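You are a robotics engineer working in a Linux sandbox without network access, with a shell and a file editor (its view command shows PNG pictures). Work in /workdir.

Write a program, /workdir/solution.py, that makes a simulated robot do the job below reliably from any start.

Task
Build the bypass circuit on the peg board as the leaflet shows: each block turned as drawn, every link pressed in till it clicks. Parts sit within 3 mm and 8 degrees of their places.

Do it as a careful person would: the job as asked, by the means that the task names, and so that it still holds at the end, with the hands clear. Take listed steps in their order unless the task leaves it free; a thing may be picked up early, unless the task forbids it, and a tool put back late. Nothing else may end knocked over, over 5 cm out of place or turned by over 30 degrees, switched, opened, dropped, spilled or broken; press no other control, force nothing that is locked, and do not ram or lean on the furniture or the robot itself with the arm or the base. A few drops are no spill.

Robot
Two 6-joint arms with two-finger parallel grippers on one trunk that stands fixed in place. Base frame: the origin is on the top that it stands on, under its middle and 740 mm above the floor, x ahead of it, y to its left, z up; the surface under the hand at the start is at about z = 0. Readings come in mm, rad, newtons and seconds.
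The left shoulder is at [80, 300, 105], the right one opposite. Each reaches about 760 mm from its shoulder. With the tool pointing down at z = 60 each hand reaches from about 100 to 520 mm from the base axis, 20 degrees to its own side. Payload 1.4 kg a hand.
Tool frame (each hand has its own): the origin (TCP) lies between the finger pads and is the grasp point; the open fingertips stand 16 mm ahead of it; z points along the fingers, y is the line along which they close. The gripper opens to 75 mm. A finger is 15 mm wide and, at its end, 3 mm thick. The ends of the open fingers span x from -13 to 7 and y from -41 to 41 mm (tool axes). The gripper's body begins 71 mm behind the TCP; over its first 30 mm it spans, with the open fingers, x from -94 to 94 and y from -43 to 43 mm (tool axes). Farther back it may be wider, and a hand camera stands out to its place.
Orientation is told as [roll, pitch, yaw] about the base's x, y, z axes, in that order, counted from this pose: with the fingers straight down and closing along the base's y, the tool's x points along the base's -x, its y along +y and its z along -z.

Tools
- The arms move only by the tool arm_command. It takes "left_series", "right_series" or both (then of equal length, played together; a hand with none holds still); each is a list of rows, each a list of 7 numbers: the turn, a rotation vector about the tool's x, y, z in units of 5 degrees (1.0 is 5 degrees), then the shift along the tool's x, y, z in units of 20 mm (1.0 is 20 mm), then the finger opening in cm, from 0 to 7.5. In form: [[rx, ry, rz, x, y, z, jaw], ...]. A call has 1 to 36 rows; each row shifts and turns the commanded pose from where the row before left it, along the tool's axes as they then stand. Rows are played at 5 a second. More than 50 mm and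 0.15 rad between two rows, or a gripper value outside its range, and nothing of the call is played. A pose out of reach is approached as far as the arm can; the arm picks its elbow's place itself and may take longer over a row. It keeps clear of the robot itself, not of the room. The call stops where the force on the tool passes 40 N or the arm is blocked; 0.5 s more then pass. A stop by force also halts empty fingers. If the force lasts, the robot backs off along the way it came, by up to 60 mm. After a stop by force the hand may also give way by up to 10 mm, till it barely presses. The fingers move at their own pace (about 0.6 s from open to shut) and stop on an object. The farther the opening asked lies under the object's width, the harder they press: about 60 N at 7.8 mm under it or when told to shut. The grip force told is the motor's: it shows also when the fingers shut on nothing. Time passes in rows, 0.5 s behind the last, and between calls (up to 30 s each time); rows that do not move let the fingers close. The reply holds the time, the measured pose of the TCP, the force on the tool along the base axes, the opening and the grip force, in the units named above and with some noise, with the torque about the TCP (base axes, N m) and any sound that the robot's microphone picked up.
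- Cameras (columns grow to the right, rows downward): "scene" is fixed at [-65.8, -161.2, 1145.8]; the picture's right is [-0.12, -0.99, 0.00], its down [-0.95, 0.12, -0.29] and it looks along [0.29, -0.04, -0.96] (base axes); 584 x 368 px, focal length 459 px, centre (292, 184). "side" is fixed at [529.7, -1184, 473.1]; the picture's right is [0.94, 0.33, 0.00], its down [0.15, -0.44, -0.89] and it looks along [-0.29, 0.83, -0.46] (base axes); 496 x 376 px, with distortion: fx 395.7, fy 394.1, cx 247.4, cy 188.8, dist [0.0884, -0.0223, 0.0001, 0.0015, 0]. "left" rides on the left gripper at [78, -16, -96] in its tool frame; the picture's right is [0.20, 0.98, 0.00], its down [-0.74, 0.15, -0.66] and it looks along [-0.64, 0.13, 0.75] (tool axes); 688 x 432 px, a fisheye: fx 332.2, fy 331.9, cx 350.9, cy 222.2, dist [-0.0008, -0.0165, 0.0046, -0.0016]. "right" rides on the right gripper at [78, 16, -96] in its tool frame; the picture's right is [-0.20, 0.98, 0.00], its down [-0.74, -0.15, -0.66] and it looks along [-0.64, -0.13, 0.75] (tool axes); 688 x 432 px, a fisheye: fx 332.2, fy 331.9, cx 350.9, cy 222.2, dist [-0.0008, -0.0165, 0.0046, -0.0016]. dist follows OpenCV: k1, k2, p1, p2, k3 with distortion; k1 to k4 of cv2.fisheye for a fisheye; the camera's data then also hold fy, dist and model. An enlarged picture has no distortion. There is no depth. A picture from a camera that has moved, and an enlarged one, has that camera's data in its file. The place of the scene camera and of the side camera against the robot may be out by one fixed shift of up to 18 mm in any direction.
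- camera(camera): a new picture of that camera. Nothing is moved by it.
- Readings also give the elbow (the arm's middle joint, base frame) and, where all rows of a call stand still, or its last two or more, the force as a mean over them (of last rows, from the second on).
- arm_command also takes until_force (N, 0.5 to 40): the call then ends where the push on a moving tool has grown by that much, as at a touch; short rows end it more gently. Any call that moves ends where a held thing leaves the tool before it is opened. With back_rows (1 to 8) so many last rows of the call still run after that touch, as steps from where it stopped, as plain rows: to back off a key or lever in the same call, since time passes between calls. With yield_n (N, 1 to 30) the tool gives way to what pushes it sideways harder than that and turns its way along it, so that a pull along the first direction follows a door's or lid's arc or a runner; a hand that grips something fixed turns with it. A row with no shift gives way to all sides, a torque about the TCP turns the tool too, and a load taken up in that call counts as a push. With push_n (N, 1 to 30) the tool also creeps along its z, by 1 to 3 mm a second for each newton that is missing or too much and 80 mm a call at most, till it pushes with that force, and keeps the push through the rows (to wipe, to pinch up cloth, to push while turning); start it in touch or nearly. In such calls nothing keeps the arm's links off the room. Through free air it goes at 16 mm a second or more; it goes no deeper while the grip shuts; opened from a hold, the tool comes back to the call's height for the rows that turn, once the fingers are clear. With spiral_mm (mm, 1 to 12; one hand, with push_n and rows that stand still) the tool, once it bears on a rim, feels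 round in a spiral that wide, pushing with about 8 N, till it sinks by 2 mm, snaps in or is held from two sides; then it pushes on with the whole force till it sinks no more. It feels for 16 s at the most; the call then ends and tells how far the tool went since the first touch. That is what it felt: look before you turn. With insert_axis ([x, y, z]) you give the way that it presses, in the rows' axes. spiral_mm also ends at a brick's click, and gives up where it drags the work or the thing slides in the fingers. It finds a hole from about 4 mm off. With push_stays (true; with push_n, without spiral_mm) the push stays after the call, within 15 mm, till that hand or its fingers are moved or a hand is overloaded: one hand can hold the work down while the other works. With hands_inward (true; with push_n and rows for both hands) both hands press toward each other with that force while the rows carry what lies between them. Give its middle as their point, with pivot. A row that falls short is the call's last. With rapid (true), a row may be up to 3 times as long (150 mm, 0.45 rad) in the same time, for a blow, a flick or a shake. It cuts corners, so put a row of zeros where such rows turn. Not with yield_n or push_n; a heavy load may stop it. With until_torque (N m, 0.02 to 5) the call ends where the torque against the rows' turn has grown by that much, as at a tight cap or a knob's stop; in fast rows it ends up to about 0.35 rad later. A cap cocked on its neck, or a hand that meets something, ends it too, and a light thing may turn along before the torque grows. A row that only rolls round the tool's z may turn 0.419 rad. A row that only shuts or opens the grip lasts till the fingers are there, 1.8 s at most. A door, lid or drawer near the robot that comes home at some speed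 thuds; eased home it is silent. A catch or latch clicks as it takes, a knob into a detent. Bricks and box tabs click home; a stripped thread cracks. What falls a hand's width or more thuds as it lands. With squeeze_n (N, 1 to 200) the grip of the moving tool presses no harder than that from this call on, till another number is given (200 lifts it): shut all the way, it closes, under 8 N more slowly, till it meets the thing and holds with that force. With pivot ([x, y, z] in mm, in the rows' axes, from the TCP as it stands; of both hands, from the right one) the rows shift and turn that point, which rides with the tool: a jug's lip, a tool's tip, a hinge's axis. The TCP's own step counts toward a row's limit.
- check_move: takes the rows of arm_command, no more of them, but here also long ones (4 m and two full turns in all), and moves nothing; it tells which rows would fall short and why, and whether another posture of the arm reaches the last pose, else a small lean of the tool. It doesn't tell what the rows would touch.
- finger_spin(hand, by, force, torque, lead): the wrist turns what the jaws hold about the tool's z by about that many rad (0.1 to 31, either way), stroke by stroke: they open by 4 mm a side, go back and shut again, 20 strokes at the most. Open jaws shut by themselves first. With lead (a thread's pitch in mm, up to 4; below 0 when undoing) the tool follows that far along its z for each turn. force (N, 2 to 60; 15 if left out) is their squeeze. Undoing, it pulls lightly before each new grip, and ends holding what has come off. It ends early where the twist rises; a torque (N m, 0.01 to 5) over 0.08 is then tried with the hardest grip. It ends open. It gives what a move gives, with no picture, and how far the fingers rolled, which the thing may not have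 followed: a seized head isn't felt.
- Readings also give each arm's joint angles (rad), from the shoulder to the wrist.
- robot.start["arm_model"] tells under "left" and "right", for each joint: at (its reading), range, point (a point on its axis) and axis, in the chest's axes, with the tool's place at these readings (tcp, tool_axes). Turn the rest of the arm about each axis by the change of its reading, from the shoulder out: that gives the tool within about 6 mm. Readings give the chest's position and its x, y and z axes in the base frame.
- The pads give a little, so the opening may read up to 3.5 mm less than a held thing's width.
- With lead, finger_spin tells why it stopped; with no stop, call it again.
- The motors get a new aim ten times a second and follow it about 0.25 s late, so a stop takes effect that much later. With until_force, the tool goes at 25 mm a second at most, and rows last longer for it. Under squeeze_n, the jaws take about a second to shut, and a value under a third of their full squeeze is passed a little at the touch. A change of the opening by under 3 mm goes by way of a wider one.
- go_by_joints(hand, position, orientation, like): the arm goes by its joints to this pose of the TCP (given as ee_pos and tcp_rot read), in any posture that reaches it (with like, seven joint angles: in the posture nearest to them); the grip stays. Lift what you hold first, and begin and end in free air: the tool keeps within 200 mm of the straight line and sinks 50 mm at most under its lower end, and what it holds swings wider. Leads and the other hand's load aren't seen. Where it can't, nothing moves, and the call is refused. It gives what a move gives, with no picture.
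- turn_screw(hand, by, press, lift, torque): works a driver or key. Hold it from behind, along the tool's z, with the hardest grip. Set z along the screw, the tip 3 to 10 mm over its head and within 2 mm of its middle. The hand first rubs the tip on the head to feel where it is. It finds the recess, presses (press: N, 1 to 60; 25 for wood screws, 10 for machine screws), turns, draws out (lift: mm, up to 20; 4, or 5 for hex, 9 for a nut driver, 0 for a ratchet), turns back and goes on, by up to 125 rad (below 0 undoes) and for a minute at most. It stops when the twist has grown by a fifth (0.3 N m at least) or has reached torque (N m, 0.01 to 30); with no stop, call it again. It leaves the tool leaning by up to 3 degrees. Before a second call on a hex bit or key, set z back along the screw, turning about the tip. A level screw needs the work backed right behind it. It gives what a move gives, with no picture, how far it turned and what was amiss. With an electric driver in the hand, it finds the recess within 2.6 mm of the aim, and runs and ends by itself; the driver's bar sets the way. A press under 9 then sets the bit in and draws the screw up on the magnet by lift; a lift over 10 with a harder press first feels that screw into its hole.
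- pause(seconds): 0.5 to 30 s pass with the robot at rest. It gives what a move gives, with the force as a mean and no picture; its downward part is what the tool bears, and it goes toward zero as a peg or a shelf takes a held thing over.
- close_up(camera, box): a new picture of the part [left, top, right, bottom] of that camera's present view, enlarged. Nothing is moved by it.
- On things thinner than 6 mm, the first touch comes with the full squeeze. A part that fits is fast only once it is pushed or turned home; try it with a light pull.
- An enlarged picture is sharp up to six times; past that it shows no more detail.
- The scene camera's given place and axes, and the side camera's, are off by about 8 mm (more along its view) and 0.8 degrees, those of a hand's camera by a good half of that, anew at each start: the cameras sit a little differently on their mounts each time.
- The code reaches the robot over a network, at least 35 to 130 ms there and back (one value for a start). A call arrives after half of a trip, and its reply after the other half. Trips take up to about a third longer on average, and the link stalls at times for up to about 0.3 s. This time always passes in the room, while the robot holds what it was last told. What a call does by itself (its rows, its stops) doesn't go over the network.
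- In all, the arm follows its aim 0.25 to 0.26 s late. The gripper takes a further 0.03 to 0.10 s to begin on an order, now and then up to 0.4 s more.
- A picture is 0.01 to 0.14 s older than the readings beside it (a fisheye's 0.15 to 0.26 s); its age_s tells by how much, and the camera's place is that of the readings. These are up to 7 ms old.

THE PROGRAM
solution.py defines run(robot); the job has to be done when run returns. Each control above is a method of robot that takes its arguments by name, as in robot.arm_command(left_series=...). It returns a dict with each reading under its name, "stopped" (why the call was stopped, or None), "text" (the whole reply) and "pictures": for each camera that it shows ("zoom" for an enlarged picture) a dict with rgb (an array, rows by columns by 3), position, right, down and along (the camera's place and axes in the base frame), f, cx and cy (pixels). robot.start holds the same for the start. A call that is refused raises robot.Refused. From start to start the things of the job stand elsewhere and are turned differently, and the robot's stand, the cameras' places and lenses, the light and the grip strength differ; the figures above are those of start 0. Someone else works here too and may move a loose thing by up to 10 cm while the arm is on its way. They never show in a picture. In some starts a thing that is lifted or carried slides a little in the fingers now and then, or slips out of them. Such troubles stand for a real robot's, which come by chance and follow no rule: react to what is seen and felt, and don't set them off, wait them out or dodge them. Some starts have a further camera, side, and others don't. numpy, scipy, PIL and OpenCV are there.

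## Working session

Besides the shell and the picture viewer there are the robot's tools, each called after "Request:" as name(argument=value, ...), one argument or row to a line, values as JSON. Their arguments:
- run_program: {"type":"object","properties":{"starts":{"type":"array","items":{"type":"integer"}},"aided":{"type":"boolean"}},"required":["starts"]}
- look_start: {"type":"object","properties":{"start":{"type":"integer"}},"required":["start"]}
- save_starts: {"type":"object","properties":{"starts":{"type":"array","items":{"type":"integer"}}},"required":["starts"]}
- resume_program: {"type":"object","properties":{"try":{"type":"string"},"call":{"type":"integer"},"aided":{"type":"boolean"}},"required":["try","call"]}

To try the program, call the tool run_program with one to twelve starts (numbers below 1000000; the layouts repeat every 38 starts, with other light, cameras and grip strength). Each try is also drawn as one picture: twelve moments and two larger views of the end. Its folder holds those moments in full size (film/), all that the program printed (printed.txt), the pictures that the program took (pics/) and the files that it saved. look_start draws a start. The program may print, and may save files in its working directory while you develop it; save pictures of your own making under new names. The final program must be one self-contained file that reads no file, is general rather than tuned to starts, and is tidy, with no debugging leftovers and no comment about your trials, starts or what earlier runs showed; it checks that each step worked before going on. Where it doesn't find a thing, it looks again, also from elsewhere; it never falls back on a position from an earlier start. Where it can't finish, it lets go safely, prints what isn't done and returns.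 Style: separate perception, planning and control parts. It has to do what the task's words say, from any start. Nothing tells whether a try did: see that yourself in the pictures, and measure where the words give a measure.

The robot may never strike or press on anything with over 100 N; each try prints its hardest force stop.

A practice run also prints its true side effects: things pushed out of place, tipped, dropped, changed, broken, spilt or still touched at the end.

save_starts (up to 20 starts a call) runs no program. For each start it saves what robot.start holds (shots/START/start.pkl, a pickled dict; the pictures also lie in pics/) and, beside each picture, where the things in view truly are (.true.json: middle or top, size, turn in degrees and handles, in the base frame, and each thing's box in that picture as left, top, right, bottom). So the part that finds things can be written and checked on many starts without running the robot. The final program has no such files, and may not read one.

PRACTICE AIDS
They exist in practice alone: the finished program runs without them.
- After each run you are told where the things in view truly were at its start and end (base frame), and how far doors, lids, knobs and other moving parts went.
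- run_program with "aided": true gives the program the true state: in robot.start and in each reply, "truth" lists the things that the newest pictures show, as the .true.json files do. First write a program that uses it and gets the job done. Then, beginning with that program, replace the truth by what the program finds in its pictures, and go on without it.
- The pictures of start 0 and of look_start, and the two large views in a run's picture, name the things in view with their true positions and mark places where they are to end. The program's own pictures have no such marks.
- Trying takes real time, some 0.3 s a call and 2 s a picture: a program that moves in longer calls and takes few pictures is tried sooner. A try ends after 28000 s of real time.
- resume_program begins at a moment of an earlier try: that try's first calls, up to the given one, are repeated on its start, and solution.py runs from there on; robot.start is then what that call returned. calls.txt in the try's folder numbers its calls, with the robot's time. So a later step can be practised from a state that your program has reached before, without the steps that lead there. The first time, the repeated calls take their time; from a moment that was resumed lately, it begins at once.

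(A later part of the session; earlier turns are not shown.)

```bash
cd /workdir; wc -l src/* dev/*.py | tail -60
```

```text
   129 src/00_head.py
   116 src/10_shapes.py
   173 src/12_parts.py
   205 src/20_vision.py
   196 src/22_detect.py
   157 src/30_arm.py
   208 src/35_layout.py
   161 src/40_room.py
    92 src/45_grasps.py
   191 src/50_planner.py
   182 src/60_control.py
   189 src/65_scout.py
   157 src/68_handler.py
   171 src/70_job.py
     8 dev/build.py
    22 dev/data.py
    32 dev/dims.py
     4 dev/ed.py
    10 dev/env.py
    22 dev/errm.py
    31 dev/errm2.py
    27 dev/errm3.py
    27 dev/errm4.py
    17 dev/errm5.py
    69 dev/exp1.py
    49 dev/exp2.py
    15 dev/exp3.py
    24 dev/exp4.py
    29 dev/expbase.py
    21 dev/fing0.py
    52 dev/fing1.py
    28 dev/fitboard.py
    16 dev/hand.py
    31 dev/kin.py
    89 dev/lib0.py
    31 dev/linkm.py
    16 dev/lint.py
    26 dev/loads.py
    12 dev/mont.py
    13 dev/ortho0.py
    44 dev/plansim.py
    20 dev/pushes.py
    12 dev/pushtruth.py
    11 dev/refit.py
    25 dev/rl.py
    16 dev/sag.py
    19 dev/scenes.py
    19 dev/selfm.py
    17 dev/selfm2.py
    23 dev/servo.py
    15 dev/showlog.py
    11 dev/stats.py
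     3 dev/t.py
    13 dev/t2.py
    25 dev/t3.py
    21 dev/t4.py
     8 dev/t5.py
    86 dev/trace.py
    21 dev/why.py
  3457 total
```

```bash
cd /workdir; cat src/68_handler.py; cat src/70_job.py
```

```text
# ======================================================================
# Control: picking, passing on and seating
# ======================================================================

SUNK = 2.2                # pins that seem so far under the blocks' tops don't stand on them


class Handler(Scout):
    """The moves of the hands on the parts."""

    def pick(self, arm, plan):
        """Take a part from the hover posture above it."""
        part, target = plan.part, plan.part.pose @ plan.grasp.entry
        part.misses.append(target)
        arm.jaw = plan.grasp.span + 2 * plan.care.gap
        arm.approach(target, target[:3, 2], (24, 12, 5, 1.5, 0))
        arm.grip(part, plan.grasp)
        part.misses.pop()
        self.layout.loose.remove(part)
        arm.line(backed(target, HOVER), 8.0)

    def set_down(self, arm, place):
        part = arm.part
        self.see_load(arm, arm.picture())
        target = place @ arm.grasp.pose
        for height in (20, 10, 4, 0.5):
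            if arm.advance(target, DOWNWARD, height):
                break
        part.pose, part.doubt, part.misses = place, 2.0, []
        self.layout.loose.append(part)
        arm.release(8.0)
        arm.line(lifted(target, HOVER), 8.0)

    def let_go(self, arm):
        """Lower the held part onto whatever is under it, and leave it there."""
        start, corners = arm.tool, apply(arm.load[0].pose, arm.part.kind.bounds.corners)
        with contextlib.suppress(Trouble):
            arm.line(lifted(start, -corners[:, 2].min()), 4.0, force=TOUCH)
        arm.release(8.0)
        arm.line(start, 8.0)

    def hand_over(self, giver, delivery):
        """Pass the held part to the other hand, in which it is upright when that points down."""
        taker, part, taken = self.arms[-giver.side], giver.part, delivery.taken
        self.travel(giver, giver.posture.joints_for(delivery.target @ giver.grasp.pose, -0.1))
        self.see_load(giver, giver.picture())
        place = giver.load[0].pose
        taker.jaw = taken.width + 2 * MEETING_GAP
        self.travel(taker, taker.posture.joints_for(backed(place @ taken.pose, MEETING_RUN), -0.1), 32.0)
        fingers = [body for arm in (giver, taker) for body in gripper_blockers(arm.tool, arm.opening, 0.5)]
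        fit = find_pose([(part.kind.shape, np.eye(4))], (taker.picture(), taker.camera), place, spread(2, 2, 6, 6),
                        twist_grid(0, 0, 0, (12, 2), (12, 2), (12, 3)), 3, fingers, best=4)
        part.pose = fit.pose if fit.support > 0.55 else place
        target = part.pose @ taken.pose
        taker.approach(target, target[:3, 2], (25, 12, 5, 1.5, 0))
        taker.grip(part, taken)
        part.pose = shift(*place[:2, 3], 0)
        giver.release(MEETING_GAP)
        giver.line(backed(giver.tool, MEETING_RUN), 8.0)

    def see_slot(self, arm, in_board):
        """The pose that the held part is to have, as the hand's camera sees it; measures the grasp anew too."""
        picture = arm.picture()
        self.see_load(arm, picture)
        board = self.see_board(arm, picture)
        return (self.layout.board if board is None else board) @ in_board

    def sight(self, arm, in_board, amendment):
        """Come down over the slot; gives the tool's pose that seats the held part."""
        target = planned = self.layout.board @ in_board @ arm.grasp.pose @ amendment
        for _ in range(3):
            arm.approach(target, DOWNWARD, (26, 19))
            former, target = target, self.see_slot(arm, in_board) @ arm.grasp.pose @ amendment
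            if pose_gap(planned, target)[1] > 10 * DEG:
                raise Trouble(f"the {arm.part.kind.name} swung in the {arm.name} hand")
            distance, angle = pose_gap(former, target)
            if distance < 4 and angle < 4 * DEG:
                break
            arm.line(lifted(target, 32), 6.0)
        return target

    @staticmethod
    def line_up(arm, target):
        """Creep down till the held part is just above its peg or its holes, and again if it isn't true to them."""
        ends = apply(inverse(arm.grasp.pose), [(side * arm.part.kind.size[0] / 2, 0, 0) for side in (-1, 1)])
        for run_up in ((), (23.0, 19.0), (23.0, 19.0)):
            if run_up:
                arm.line(lifted(target, 29), 6.0)
            for height in (*run_up, 16.0, 13.5, 11.8, 10.5, 9.5):
                touched = arm.advance(target, DOWNWARD, height)
                errors = apply(arm.tool, ends) - apply(target, ends)
                miss = np.abs(errors[:, :2]).max()
                if touched or errors[:, 2].mean() < (12.5 if miss < 0.7 else 9.5):
                    break
            if miss < (1.2 if arm.part.kind.is_link else 1.7):
                return

    @staticmethod
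    def press_block(arm, target):
        """Press the held block down; tells whether it went over its peg."""
        arm.line(lifted(target, -5.0), 1.6, force=TOUCH)
        return arm.tool[2, 3] - target[2, 3] < 2.5

    def press_link(self, arm, target, in_board, amendment):
        """Press the held link down, and harder while its pins are at their holes.

        Gives None once it clicks, or else how high its lower pin seems to stand over the blocks' tops.
        """
        clicks = self.rig.clicks
        tips = [(side * (arm.part.kind.size[0] - LINK_WIDTH) / 2, 0, 0) for side in (-1, 1)]
        for force in (TOUCH, 18.0, 28.0):
            arm.line(lifted(target, -force / 2), 1.3, force=force)
            if self.rig.clicks > clicks:
                return None
            place = self.see_slot(arm, in_board)
            errors = apply(inverse(arm.grasp.pose @ amendment @ inverse(arm.tool) @ place), tips) - tips
            height, miss = errors[:, 2].min() - PIN_LENGTH, np.abs(errors[:, :2]).max()
            if miss > (2.8 if height < -SUNK else 1.5 if force == TOUCH else 0.0):
                break
        return height

    def seat(self, arm, slot, in_board):
        """Put the held part into its slot; tells whether it went in."""
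        amendment = np.eye(4)
        for _ in range(4):
            target = self.sight(arm, in_board, amendment)
            self.line_up(arm, target)
            height = self.press_link(arm, target, in_board, amendment) if slot.kind.is_link else None
            seated = height is None and (slot.kind.is_link or self.press_block(arm, target))
            if seated:
                self.layout.filled.append(slot)
                arm.release(6.5)
            elif height is not None:
                amendment = amendment @ depth_amendment(arm.tool, arm.camera, height)
            arm.line(lifted(target, HOVER), 7.0)
            if seated or (height or 0.0) < -SUNK:
                return seated
        return False

    def steady(self):
        """After a trouble, see what the hands hold and back them off; gives the parts that fell, where they were."""
        fallen = []
        for arm in sorted(self.arms.values(), key=lambda arm: arm.part is not None):
            arm.set_jaw(arm.jaw)
            if arm.part and arm.opening < 2:
                fallen.append(replace(arm.part, pose=arm.load[0].pose))
                arm.part = None
            if arm.part:
                arm.grasp = replace(arm.grasp, width=arm.opening)
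            elif arm.jaw == 0:
                arm.release(6.0)
            if arm.posture.clearance(self.room(arm), arm.joints, 5.0) < 5:
                with contextlib.suppress(Trouble):
                    arm.line(backed(arm.tool, 28), 7.0)
        return fallen


# ======================================================================
# Control: the job
# ======================================================================

MOST_ATTEMPTS = 10        # on one part
MOST_SETBACKS = 25        # between two seated parts


class Job(Handler):
    """Fetches the parts one by one and seats them, step by step as the leaflet has it."""

    def __init__(self, rig):
        super().__init__(rig)
        self.chores = collections.deque()   # looks to take as soon as the hands are free

    def open_slots(self):
        """The open slots of the first step that has any."""
        slots = [slot for slot in SLOTS if slot not in self.layout.filled]
        return [slot for slot in slots if slot.step == slots[0].step]

    def planner(self, part, slots, care):
        return Planner(self.layout, part, slots, {side: arm.joints for side, arm in self.arms.items()}, care)

    def choose(self, parts):
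        """The best plan for one of the parts, or None."""
        def cost(plan):
            return plan.cost + plan.part.attempts + max(0.0, 130 - plan.part.score) / 10

        for care, direct_only in itertools.product(CARES, (True, False)):
            plans = filter(None, (self.planner(part, self.open_slots(), care).plan(direct_only) for part in parts))
            if plan := min(plans if direct_only else itertools.islice(plans, 2), key=cost, default=None):
                return plan
        return None

    def candidates(self):
        """The loose parts that lie in the way of the open slots, or else those that belong into them."""
        slots, parts = self.open_slots(), [part for part in self.layout.loose if part.attempts < MOST_ATTEMPTS]
        room = Room([Body(slot.kind.berth, self.layout.board @ slot.pose) for slot in slots])
        in_the_way = [part for part in parts if room.clearance([part.body], 0.0) < 0]
        return sorted(in_the_way or [part for part in parts if any(slot.kind is part.kind for slot in slots)],
                      key=lambda part: (part.attempts, -part.score))

    def lose(self, part):
        """Forget a part that isn't where it should be, and look for it round there."""
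        self.layout.forget(part)
        self.chores.append(functools.partial(self.inspect, part.centre, part.kind))

    def fetch(self, parts):
        """Pick up one of the parts, after a close look at it."""
        plan = self.choose(parts)
        if plan is None:
            parts[0].attempts += 4
            self.chores.append(functools.partial(self.inspect, parts[0].centre, parts[0].kind))
            raise Trouble(f"there is no way to take the {parts[0].kind.name}")
        part = plan.part
        part.attempts += 1
        for looks_left in (2, 1, 0):
            arm = self.arms[plan.side]
            self.park(self.arms[-arm.side])
            arm.jaw = looking_width(plan.grasp)
            self.travel(arm, plan.hover)
            if part not in self.see_parts(arm, arm.picture(), part.centre, 100):
                part.misses.append(plan.part.pose @ plan.grasp.entry)
                self.lose(part)
                raise Trouble(f"the {part.kind.name} isn't where it was")
            plan = self.choose([part])
            if plan is None:
                break
            distance, angle = pose_gap(arm.tool, forward(plan.side, plan.hover))
            in_place = distance < 15 and angle < 10 * DEG
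            if plan.side == arm.side and (in_place or not looks_left):
                if not in_place:
                    self.travel(arm, plan.hover)
                self.pick(arm, plan)
                return
        raise Trouble(f"no grasp was found on the {part.kind.name}")

    def deliver(self, arm):
        """Bring the held part into a slot, onto the table or into the other hand; after two failures, put it down."""
        part, other = arm.part, self.arms[-arm.side]
        arm.deliveries += 1
        if arm.deliveries > 4:
            self.lose(replace(part, pose=arm.load[0].pose))
            self.let_go(arm)
            return
        self.park(other)
        self.see_load(arm, arm.picture())
        hopeful = arm.deliveries <= 2
        planners = (self.planner(part, self.open_slots() * hopeful, care) for care in CARES[:2])
        delivery = next(filter(None, (planner.delivery(arm.side, arm.grasp, hopeful) for planner in planners)), None)
        if delivery is None:
            raise Trouble(f"there is no place for the {part.kind.name} as it is held")
        if delivery.taken:
            self.hand_over(arm, delivery)
            other.deliveries = 0 if part.kind.is_link else 2   # a block's print has to be seen on the table first
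            return
        self.travel(arm, arm.posture.joints_for(lifted(delivery.target @ arm.grasp.pose, HOVER), -0.1))
        if delivery.slot is None:
            self.set_down(arm, delivery.target)
        elif self.seat(arm, delivery.slot, inverse(self.layout.board) @ delivery.target):
            arm.set_jaw(75)
            self.check([delivery.slot], [(arm, arm.picture())])
        else:
            arm.deliveries = 2
            self.chores.extend([self.check_all, functools.partial(self.inspect, delivery.target[:3, 3])])
            raise Trouble(f"the {delivery.slot} didn't go in")

    def check(self, slots, pictures=()):
        """Make sure that these slots hold their parts; one that doesn't is open again."""
        for slot in self.misfits(slots, pictures) if slots else ():
            print(f"The {slot} doesn't sit right.")
            self.layout.filled.remove(slot)
            self.lose(Part(slot.kind, self.layout.board @ slot.pose, score=200.0))

    def check_all(self):
        self.check(self.layout.uncovered())

    def next_action(self, search):
        """What to do next, or None if there is nothing left to do or to try."""
        for arm in self.arms.values():
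            if arm.part:
                return functools.partial(self.deliver, arm)
        if self.chores:
            return self.chores.popleft()
        if not self.open_slots():
            return None
        if parts := self.candidates():
            return functools.partial(self.fetch, parts)
        for part in self.layout.loose:
            part.attempts = max(0, part.attempts - 1)
        return next(search, None)

    def build(self):
        most_filled, setbacks, search = -1, 0, None
        while setbacks < MOST_SETBACKS:
            if len(self.layout.filled) > most_filled:
                most_filled, setbacks = len(self.layout.filled), 0
                search = self.search(any(slot.kind.is_link for slot in self.open_slots()))
                if most_filled in (sum(not slot.kind.is_link for slot in SLOTS), len(SLOTS)):
                    self.chores.append(self.check_all)
            if (action := self.next_action(search)) is None:
                return
            try:
                action()
                setbacks += 0.1
            except Trouble as trouble:
                print(f"Trouble: {trouble}.")
                setbacks += 1
                for part in self.steady():
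                    self.lose(part)

    def finish(self):
        """Leave the hands empty and clear, and tell how far the job got."""
        for arm in self.arms.values():
            with contextlib.suppress(Trouble):
                if arm.part:
                    self.let_go(arm)
                self.park(arm)
        undone = [str(slot) for slot in SLOTS if slot not in self.layout.filled]
        print("Not done: " + "; ".join(undone) + "." if undone else "The circuit is built.")


def run(robot):
    job = Job(Rig(robot))
    try:
        job.set_up()
        job.build()
    except Trouble as trouble:
        print(f"Giving up: {trouble}.")
    finally:
        job.finish()
```

```bash
cd /workdir; cat src/00_head.py src/60_control.py; cat dev/trace.py
```

```text
"""Build the bypass circuit on the peg board.

Lengths are in mm and angles in rad.  Poses are 4 x 4 matrices.
"""
import collections
import contextlib
import functools
import itertools
import math
from dataclasses import dataclass, field, replace

import cv2
import numpy as np
from scipy.spatial import ConvexHull
from scipy.spatial.transform import Rotation


# ======================================================================
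# Geometry
# ======================================================================

DEG = np.pi / 180


def turn(vector):
    return Rotation.from_rotvec(vector).as_matrix()


def turn_vector(matrix):
    return Rotation.from_matrix(matrix).as_rotvec()


def rot_x(angle):
    c, s = np.cos(angle), np.sin(angle)
    return np.array([[1, 0, 0], [0, c, -s], [0, s, c]])


def rot_y(angle):
    c, s = np.cos(angle), np.sin(angle)
    return np.array([[c, 0, s], [0, 1, 0], [-s, 0, c]])


def rot_z(angle):
    c, s = np.cos(angle), np.sin(angle)
    return np.array([[c, -s, 0], [s, c, 0], [0, 0, 1]])


def pose(rotation=np.eye(3), position=(0, 0, 0)):
    result = np.eye(4)
    result[:3, :3] = rotation
    result[:3, 3] = position
    return result


def shift(x, y, z):
    return pose(position=(x, y, z))


def flat_pose(x, y, yaw, z=0.0):
    return pose(rot_z(yaw), (x, y, z))


def lifted(frame, height):
    return shift(0, 0, height) @ frame


def backed(tool, distance):
    return tool @ shift(0, 0, -distance)


def inverse(frame):
    return pose(frame[:3, :3].T, -frame[:3, :3].T @ frame[:3, 3])


def apply(frame, points):
    return np.asarray(points) @ frame[:3, :3].T + frame[:3, 3]


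def twist_pose(twist):
    """The pose of a twist: a rotation vector followed by a shift."""
    return pose(turn(twist[:3]), twist[3:])


def pose_twist(frame):
    return np.concatenate([turn_vector(frame[:3, :3]), frame[:3, 3]])


def pose_gap(a, b):
    """The distance and the angle between two poses."""
    twist = pose_twist(inverse(a) @ b)
    return np.linalg.norm(twist[3:]), np.linalg.norm(twist[:3])


def poses_between(start, end, distance, angle):
    """Poses along a straight line, without its start, no farther apart than the distance and the angle."""
    swing, way = turn_vector(start[:3, :3].T @ end[:3, :3]), end[:3, 3] - start[:3, 3]
    count = int(max(np.linalg.norm(way) / distance, np.linalg.norm(swing) / angle)) + 1
    return [pose(start[:3, :3] @ turn(swing * share), start[:3, 3] + way * share)
            for share in np.arange(1, count + 1) / count]


def adjoint(frame):
    """The matrix that takes a twist from this frame into the one that it stands in."""
    rotation = frame[:3, :3]
    return np.block([[rotation, np.zeros((3, 3))], [np.cross(frame[:3, 3], rotation.T).T, rotation]])


def turn_onto(a, b):
    """The least turn that takes one unit vector onto another."""
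    return turn(unit(np.cross(a, b)) * np.arccos(np.clip(a @ b, -1, 1)))


def yaw_of(frame):
    return np.arctan2(frame[1, 0], frame[0, 0])


def wrap(angle, period=2 * np.pi):
    return (angle + period / 2) % period - period / 2


def unit(vectors):
    return vectors / (np.linalg.norm(vectors, axis=-1, keepdims=True) + 1e-12)


def spread(tilt, yaw, sideways, height):
    """Standard deviations of a twist, from degrees and mm."""
    return np.array([tilt * DEG, tilt * DEG, yaw * DEG, sideways, sideways, height])


# ======================================================================
# Control: the arms and their cameras
# ======================================================================

TOUCH = 10.0
ROW_UNITS = np.array([5 * DEG] * 3 + [20] * 3)
DOWNWARD = np.array([0.0, 0.0, -1.0])


class Trouble(Exception):
    """A step didn't work out."""


class Arm:
    """One arm: where it truly is, what it holds, and the calls that move it."""

    def __init__(self, rig, name):
        self.rig, self.name, self.side = rig, name, SIDES[name]
        self.jaw = self.opening = 75.0
        self.part = self.grasp = None
        self.deliveries = 0       # how often it has set out with the held part
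        self.play = np.zeros(6)
        self.motor_joints = None

    def read(self, reply):
        told = pose(Rotation.from_euler("xyz", reply[self.name + "_tcp_rot"]).as_matrix() @ DOWN,
                    reply[self.name + "_ee_pos"])
        joints = solve_joints(self.side, told)
        if joints is None:
            angles = np.array(reply[self.name + "_joint angles"])[[0, 1, 3, 4, 5, 6]] - [0, 0, 0, 0, np.pi / 2, 0]
            joints = angles * [-self.side, 1, 1, 1, self.side, self.side]
        if self.motor_joints is not None:
            self.play = np.clip(self.play - (joints - self.motor_joints), -BACKLASH, BACKLASH)
        self.motor_joints = joints
        self.opening = reply[self.name + "_grip_width"]

    @property
    def link_joints(self):
        return self.motor_joints + self.play

    @property
    def tool(self):
        return self.rig.calibration.tool(self.side, self.link_joints)

    @property
    def joints(self):
        """The joint angles of a faultless arm with its tool where this one's is."""
        joints = solve_joints(self.side, self.tool)
        return self.link_joints + self.rig.calibration.offsets(self.side) if joints is None else joints

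    @property
    def camera(self):
        return self.rig.calibration.camera(self.side, self.link_joints)

    @property
    def posture(self):
        load = self.part and Body(self.part.kind.bounds, inverse(self.grasp.pose))
        return Posture(self.side, self.rig.calibration.offsets(self.side), np.clip(self.jaw, self.opening, 75), load)

    @property
    def load(self):
        """The held part as a list of bodies."""
        return [Body(self.part.kind.bounds, self.tool @ inverse(self.grasp.pose), 1.5)] if self.part else []

    @property
    def bodies(self):
        return arm_bodies(self.side, self.joints, self.opening) + self.load

    def holds(self, width):
        return -3.0 < self.opening - width < 2.5

    def check_hold(self):
        if self.part and not self.holds(self.grasp.width):
            raise Trouble(f"the {self.part.kind.name} slipped in the {self.name} hand")

    def _play(self, twists, **options):
        """Play rows; tells whether they were stopped."""
        rows = [[*map(float, twist / ROW_UNITS), min(self.jaw, 75.0) / 10] for twist in twists]
        return bool(self.rig.call("arm_command", **{self.name + "_series": rows}, **options)["stopped"])

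    def follow(self, path, force=None):
        """Go through joint angles, one row for each.  With a force, a touch ends it; tells whether one did."""
        for first in range(0, len(path), 24):
            poses = [self.rig.calibration.reading(self.side, self.joints)]
            for joints in path[first:first + 24]:
                poses += poses_between(poses[-1], self.rig.calibration.reading(self.side, joints), 48.0, 0.145)
            twists = [pose_twist(inverse(a) @ b) for a, b in zip(poses, poses[1:] + poses[-1:])]
            stopped = any(self._play(twists[row:row + 36], **({"until_force": force} if force else {}))
                          for row in range(0, len(twists), 36))
            self.check_hold()
            if stopped and not force:
                raise Trouble(f"the {self.name} arm was stopped: {self.rig.reply['stopped']}")
            if stopped:
                return True
        return False

    def line(self, target, step=15.0, force=None):
        path = line_path(self.posture, self.tool, target, step)
        if path is None:
            raise Trouble(f"the {self.name} hand can't reach its aim")
        return self.follow(path, force)

    def advance(self, target, way, distance):
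        """Go to a distance short of a pose along a direction, but not back; tells whether it met something.

        Going back would take the joints through their slack and spoil the aim.
        """
        left = (target[:3, 3] - self.tool[:3, 3]) @ way
        return self.line(shift(*(-min(distance, left - 0.2) * way)) @ target, 4.0, force=TOUCH)

    def approach(self, target, way, distances):
        """Near a pose along a direction in stages, each of which makes up for the last one's error."""
        touched = any(self.advance(target, way, distance) for distance in distances)
        if touched and (target[:3, 3] - self.tool[:3, 3]) @ way > 4:
            raise Trouble(f"the {self.name} hand met something on its way")

    def set_jaw(self, opening):
        self.jaw = float(opening)
        self._play(np.zeros((2, 6)))

    def grip(self, part, grasp):
        """Shut the fingers on a part.  They square it between them, and leave its other errors as they are."""
        error = pose_twist(inverse(part.pose @ grasp.entry) @ self.tool) * [0, 1, 0, 1, 0, 1]
        self.set_jaw(0)
        if not self.holds(grasp.width):
            raise Trouble(f"the {self.name} hand didn't get the {part.kind.name}")
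        self.part, self.deliveries = part, 0
        self.grasp = Grasp(grasp.pose @ twist_pose(error), grasp.axis, grasp.width)

    def release(self, gap):
        self.part = self.grasp = None
        self.set_jaw(self.opening + 2 * gap)

    def picture(self):
        self.rig.call("pause", seconds=0.5)
        return Picture(self.rig.call("camera", camera=self.name)["pictures"][self.name])

    def close_up(self, picture, body):
        """An enlargement of the stretch of this hand's picture that shows a body."""
        pixels = picture.project(apply(inverse(self.camera) @ body.pose, body.solid.corners))
        half = np.clip(0.5 * np.ptp(pixels, axis=0).max() + 15, 60, 200)
        middle = np.clip((pixels.min(0) + pixels.max(0)) / 2, half, [picture.width - half, picture.height - half])
        corners = np.concatenate([middle - half, middle + half]).tolist()
        return Picture(self.rig.call("close_up", camera=self.name, box=corners)["pictures"]["zoom"])


class Rig:
    """The robot as a whole."""

    def __init__(self, robot):
        self.robot = robot
        self.calibration = Calibration()
        self.arms = {side: Arm(self, name) for name, side in SIDES.items()}
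        self.clicks = 0           # links heard going home, less those heard coming out
        self.read(robot.start)

    def read(self, reply):
        self.reply = reply
        heard = str(reply.get("heard"))
        self.clicks += ("snap" in heard or "click" in heard) - ("pop" in heard)
        for arm in self.arms.values():
            arm.read(reply)

    def call(self, name, **arguments):
        try:
            reply = getattr(self.robot, name)(**arguments)
        except self.robot.Refused as refusal:
            raise Trouble(f"a call was refused: {refusal}") from None
        if "left_ee_pos" in reply:
            self.read(reply)
        return reply

    def scene_picture(self):
        """The scene camera's view at about a pixel to the millimetre."""
        whole = self.call("camera", camera="scene")["pictures"]["scene"]
        scale = min(4, math.ceil(whole["position"][2] / whole["f"] / 1.1))
        size = np.array(whole["rgb"].shape[1::-1]) / scale
        boxes = [[*(size * cell).tolist(), *(size * cell + size).tolist()] for cell in np.ndindex(scale, scale)]
        tiles = [self.call("close_up", camera="scene", box=corners)["pictures"]["zoom"] for corners in boxes]
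        return stitched(whole, tiles, scale)


cv2.setNumThreads(1)
import pickle, time, traceback, sys
np.set_printoptions(precision=1,suppress=True,linewidth=200)
OUT=open('out.txt','w'); LOG=[]; T0=time.time(); ST={'calls':0,'pics':0,'clock':0,'depth':0}
def P(*a): print('%4d %4.0f'%(ST['calls'],ST['clock']),' '*ST['depth'],*a,file=OUT,flush=True)
def tw(T): return pose_twist(T)*[57.3,57.3,57.3,1,1,1]
def att(T): return 'up' if T[2,2]>.8 else 'down' if T[2,2]<-.8 else 'lie'
def ps(p): return f'{p.kind.name[:3]}({p.centre[0]:.0f},{p.centre[1]:.0f},{p.centre[2]:.0f} {att(p.pose)} {yaw_of(p.pose)/DEG:.0f} s{p.score:.0f})'
def hook(owner,name,before=None,after=None):
    f=owner[name] if isinstance(owner,dict) else getattr(owner,name)
    def g(*a,**k):
        if before: before(*a,**k)
        r=f(*a,**k)
        if after: after(r,*a,**k)
        return r
    owner.__setitem__(name,g) if isinstance(owner,dict) else setattr(owner,name,g)
class TimeUp(BaseException): pass
LIMIT=2700
def _call(r,rig,name,**k):
    if time.time()-T0>LIMIT and not ST.get('up'): ST['up']=1; Job.finish=lambda j:print('TIME UP',len(j.layout.filled)); raise TimeUp()
    if name=='arm_command': LOG.append(('cmd',ST['calls']+1,k,{a:b for a,b in r.items() if a not in('text','pictures')}))
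    ST['calls']+=1; ST['clock']=r.get('clock',ST['clock'])
    if name in('camera','close_up'): ST['pics']+=1; ST['last']=r['pictures']
    if r.get('truth') and name=='camera': LOG.append(('truth',ST['calls'],r['truth']))
    if any('out of reach' in x for x in r): P('  ! short',[v for x,v in r.items() if 'out of reach' in x][0][:120])
    if r.get('heard') or r.get('stopped') and not ST.get('pushing'): P('  !',(r.get('stopped') or '').replace('the force on the tool changed by as much as was asked','touch').split('; the commanded')[0][:150],r.get('heard',''),k.get('until_force'),[r[s+'_ft_force'] for s in SIDES if s+'_series' in k])
hook(Rig,'call',after=_call)
def _pic(r,arm):
    ST['pic']=r; r.n=ST['calls']; cv2.imwrite(f'p{r.n}.png',r.rgb[...,::-1]); d={k:v for k,v in ST['last'][arm.name].items() if k!='rgb'}
    LOG.append(('pic',r.n,d,arm.side,arm.camera,arm.tool,arm.opening,arm.joints,arm.rig.arms[-arm.side].joints))
hook(Arm,'picture',after=_pic)
def _scene(r,rig): r.n=ST['calls']; cv2.imwrite(f'p{r.n}.png',r.rgb[...,::-1]); LOG.append(('scene',r.n,r.focal,r.centre,r.told))
hook(Rig,'scene_picture',after=_scene)
def snap(L): return dict(state=L.calibration.state.copy(),cov=L.calibration.covariance.copy(),rack=L.rack,leaflet=L.leaflet,clutter=[b.solid.corners for b in L.clutter],loose=[(q.kind.name,q.pose,q.doubt,q.score) for q in L.loose],filled=[SLOTS.index(s) for s in L.filled],cell_doubts=L.cell_doubts.copy())
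def _fb(f,L,view,robot,doubt): P(' board p%d'%view[0].n,'%.2f'%f.support,f.count,tw(inverse(L.board)@f.pose),'doubt',doubt*[57,57,57,1,1,1]); LOG.append(('board',view[0].n,view[1],f.pose,snap(L)))
hook(Layout,'fit_board',after=_fb)
def _sp0(L,view,robot,low,high,doubt): LOG.append(('before',view[0].n,view[1],low,high,snap(L),doubt)); ST['t']=time.time()
def _sp(r,L,view,robot,low,high,doubt): P(' parts p%d %.0fs'%(view[0].n,time.time()-ST['t']),*map(ps,r)); LOG.append(('parts',view[0].n,view[1],[(q.kind.name,q.pose) for q in r]))
hook(Layout,'see_parts',_sp0,_sp)
def _zoom(r,arm,picture,body):
    r.n=ST['calls']; cv2.imwrite(f'p{r.n}.jpg',r.rgb[...,::-1],[1,96]); d={k:v for k,v in ST['last']['zoom'].items() if k!='rgb'}
    LOG.append(('pic',r.n,d,arm.side,arm.camera,arm.tool,arm.opening,arm.joints,arm.rig.arms[-arm.side].joints))
hook(Arm,'close_up',after=_zoom)
hook(Job,'pick',lambda job,arm,plan:0 and (plan.part.kind.is_link and (arm.close_up(ST['pic'],plan.part.body),LOG.append(('hover',ST['calls'],arm.camera,plan.part.kind.name,plan.part.pose,ST['pic'].n,snap(job.layout))))))
def _fl(r,view,close,tool,opening,kind,held,m): P(' load p%d'%view[0].n,opening,'m' if m else 'new','NONE' if r is None else tw(r@inverse(held))); LOG.append(('load',view[0].n,view[1],kind.name,tool@(held if r is None else r),tool@held,m))
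hook(globals(),'fit_load',after=_fl)
hook(globals(),'fit_fingers',after=lambda f,view,tool,o:P(' fingers %.2f'%f.support,tw(inverse(tool)@f.pose)))
hook(globals(),'locate',after=lambda f,*a:P(' locate %.2f'%f.support,tw(f.pose)))
hook(globals(),'find_path',after=lambda r,po,room,a,b,w:r is None and (P(' NOPATH',w,a,b),LOG.append(('nopath',0,po.side,a,b,po.opening))))
hook(Layout,'sits',after=lambda r,L,view,robot,board,slot:(r or P(' sits',r,slot),LOG.append(('sits',view[0].n,view[1],slot.kind.name,board@slot.pose,r))))
def _ch(p,job,parts): P('plan %.0fs'%(time.time()-ST['t']),len(parts),p and ('LR'[p.side<0],ps(p.part),'axis',p.grasp.axis,'g%.1f c%.1f care%d'%(p.grasp.cost,p.cost,CARES.index(p.care))))
hook(Job,'choose',lambda *a:ST.update(t=time.time()),_ch)
hook(Arm,'grip',before=lambda arm,part,grasp:P(' grip off',tw(inverse(part.pose@grasp.entry)@arm.tool)))
def _tr(job,arm):
    T=job.rig.reply.get('truth'); c=apply(arm.load[0].pose,[0,0,9]) if arm.part else None
    o=[t for t in T or () if t['name']=='outlet block']
    if not o or c is None or arm.part.kind is not WHITE_LINK: return ''
    s=np.array(o[0]['centre'][:2])+[0,30]+[ST['slot'].x,ST['slot'].y]
    t=min([t for t in T if t['name']=='short link'],key=lambda t:np.linalg.norm(t['centre'][:2]-s),default=None)
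    return t and np.r_[t['centre'][:2]-s,t['centre'][2]-32,t['yaw']%180-90,t['tilt']]
def _p0(job,arm,T,*a): ST.update(pushing=1); P(' push from',arm.tool[:3,3]-T[:3,3],tw(inverse(T)@arm.tool)[:3],_tr(job,arm) if job else '')
def _p1(r,job,arm,T,*a): ST.update(pushing=0); P(' pushed',r is None or r if job is None or r is None else 'False h%.1f'%r,arm.tool[:3,3]-T[:3,3],arm.rig.reply[arm.name+'_ft_force'],_tr(job,arm) if job else '')
hook(Job,'press_link',_p0,_p1)
_pb=Handler.press_block
def _press_block(job,arm,T): _p0(None,arm,T); r=_pb(arm,T); _p1(r,None,arm,T); return r
Job.press_block=_press_block
hook(Job,'see_slot',after=lambda r,job,arm,b:ST.get('pushing') and P('  touch',tw(inverse(r)@arm.tool@inverse(arm.grasp.pose)),_tr(job,arm)))
hook(Job,'seat',lambda job,arm,slot,*a:ST.update(slot=slot))
hook(Job,'seat',lambda job,arm,slot,*a:P('SEAT',slot,'real %.0f'%(time.time()-T0)))
hook(Job,'set_down',lambda job,arm,T:P('SETDOWN',T[:3,3],att(T)))
hook(Job,'hand_over',lambda job,arm,d:P('HANDOVER',d.target[:3,3]))
hook(Job,'lose',lambda job,p:P('LOSE',ps(p)))
hook(Job,'inspect',lambda job,p,k=None:P('INSPECT',p))
hook(Job,'survey',lambda job:P('SURVEY'))
hook(Job,'check_all',lambda job:P('CHECKALL'))
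hook(Job,'let_go',lambda job,arm:P('LETGO'))
hook(Layout,'forget',lambda L,p:P(' forget',ps(p)))
hook(Job,'look_further',lambda job,c,a:P('FURTHER',len(c)))
hook(Job,'steady',lambda job:P('RECOVER',sys.exc_info()[1],[(a.opening,a.tool[:3,3]) for a in job.arms.values()]))
hook(Job,'set_up',after=lambda r,job:P('SETUP',job.calibration.state[:3],[job.calibration.offsets(s)/DEG for s in (1,-1)],'real %.0f'%(time.time()-T0)))
_run=run
def run(robot):
    try: _run(robot)
    except TimeUp: P('TIME UP')
    except BaseException: P(traceback.format_exc()); raise
    finally: P('END real %.0f'%(time.time()-T0)); pickle.dump(LOG,open('log.pkl','wb'))
```

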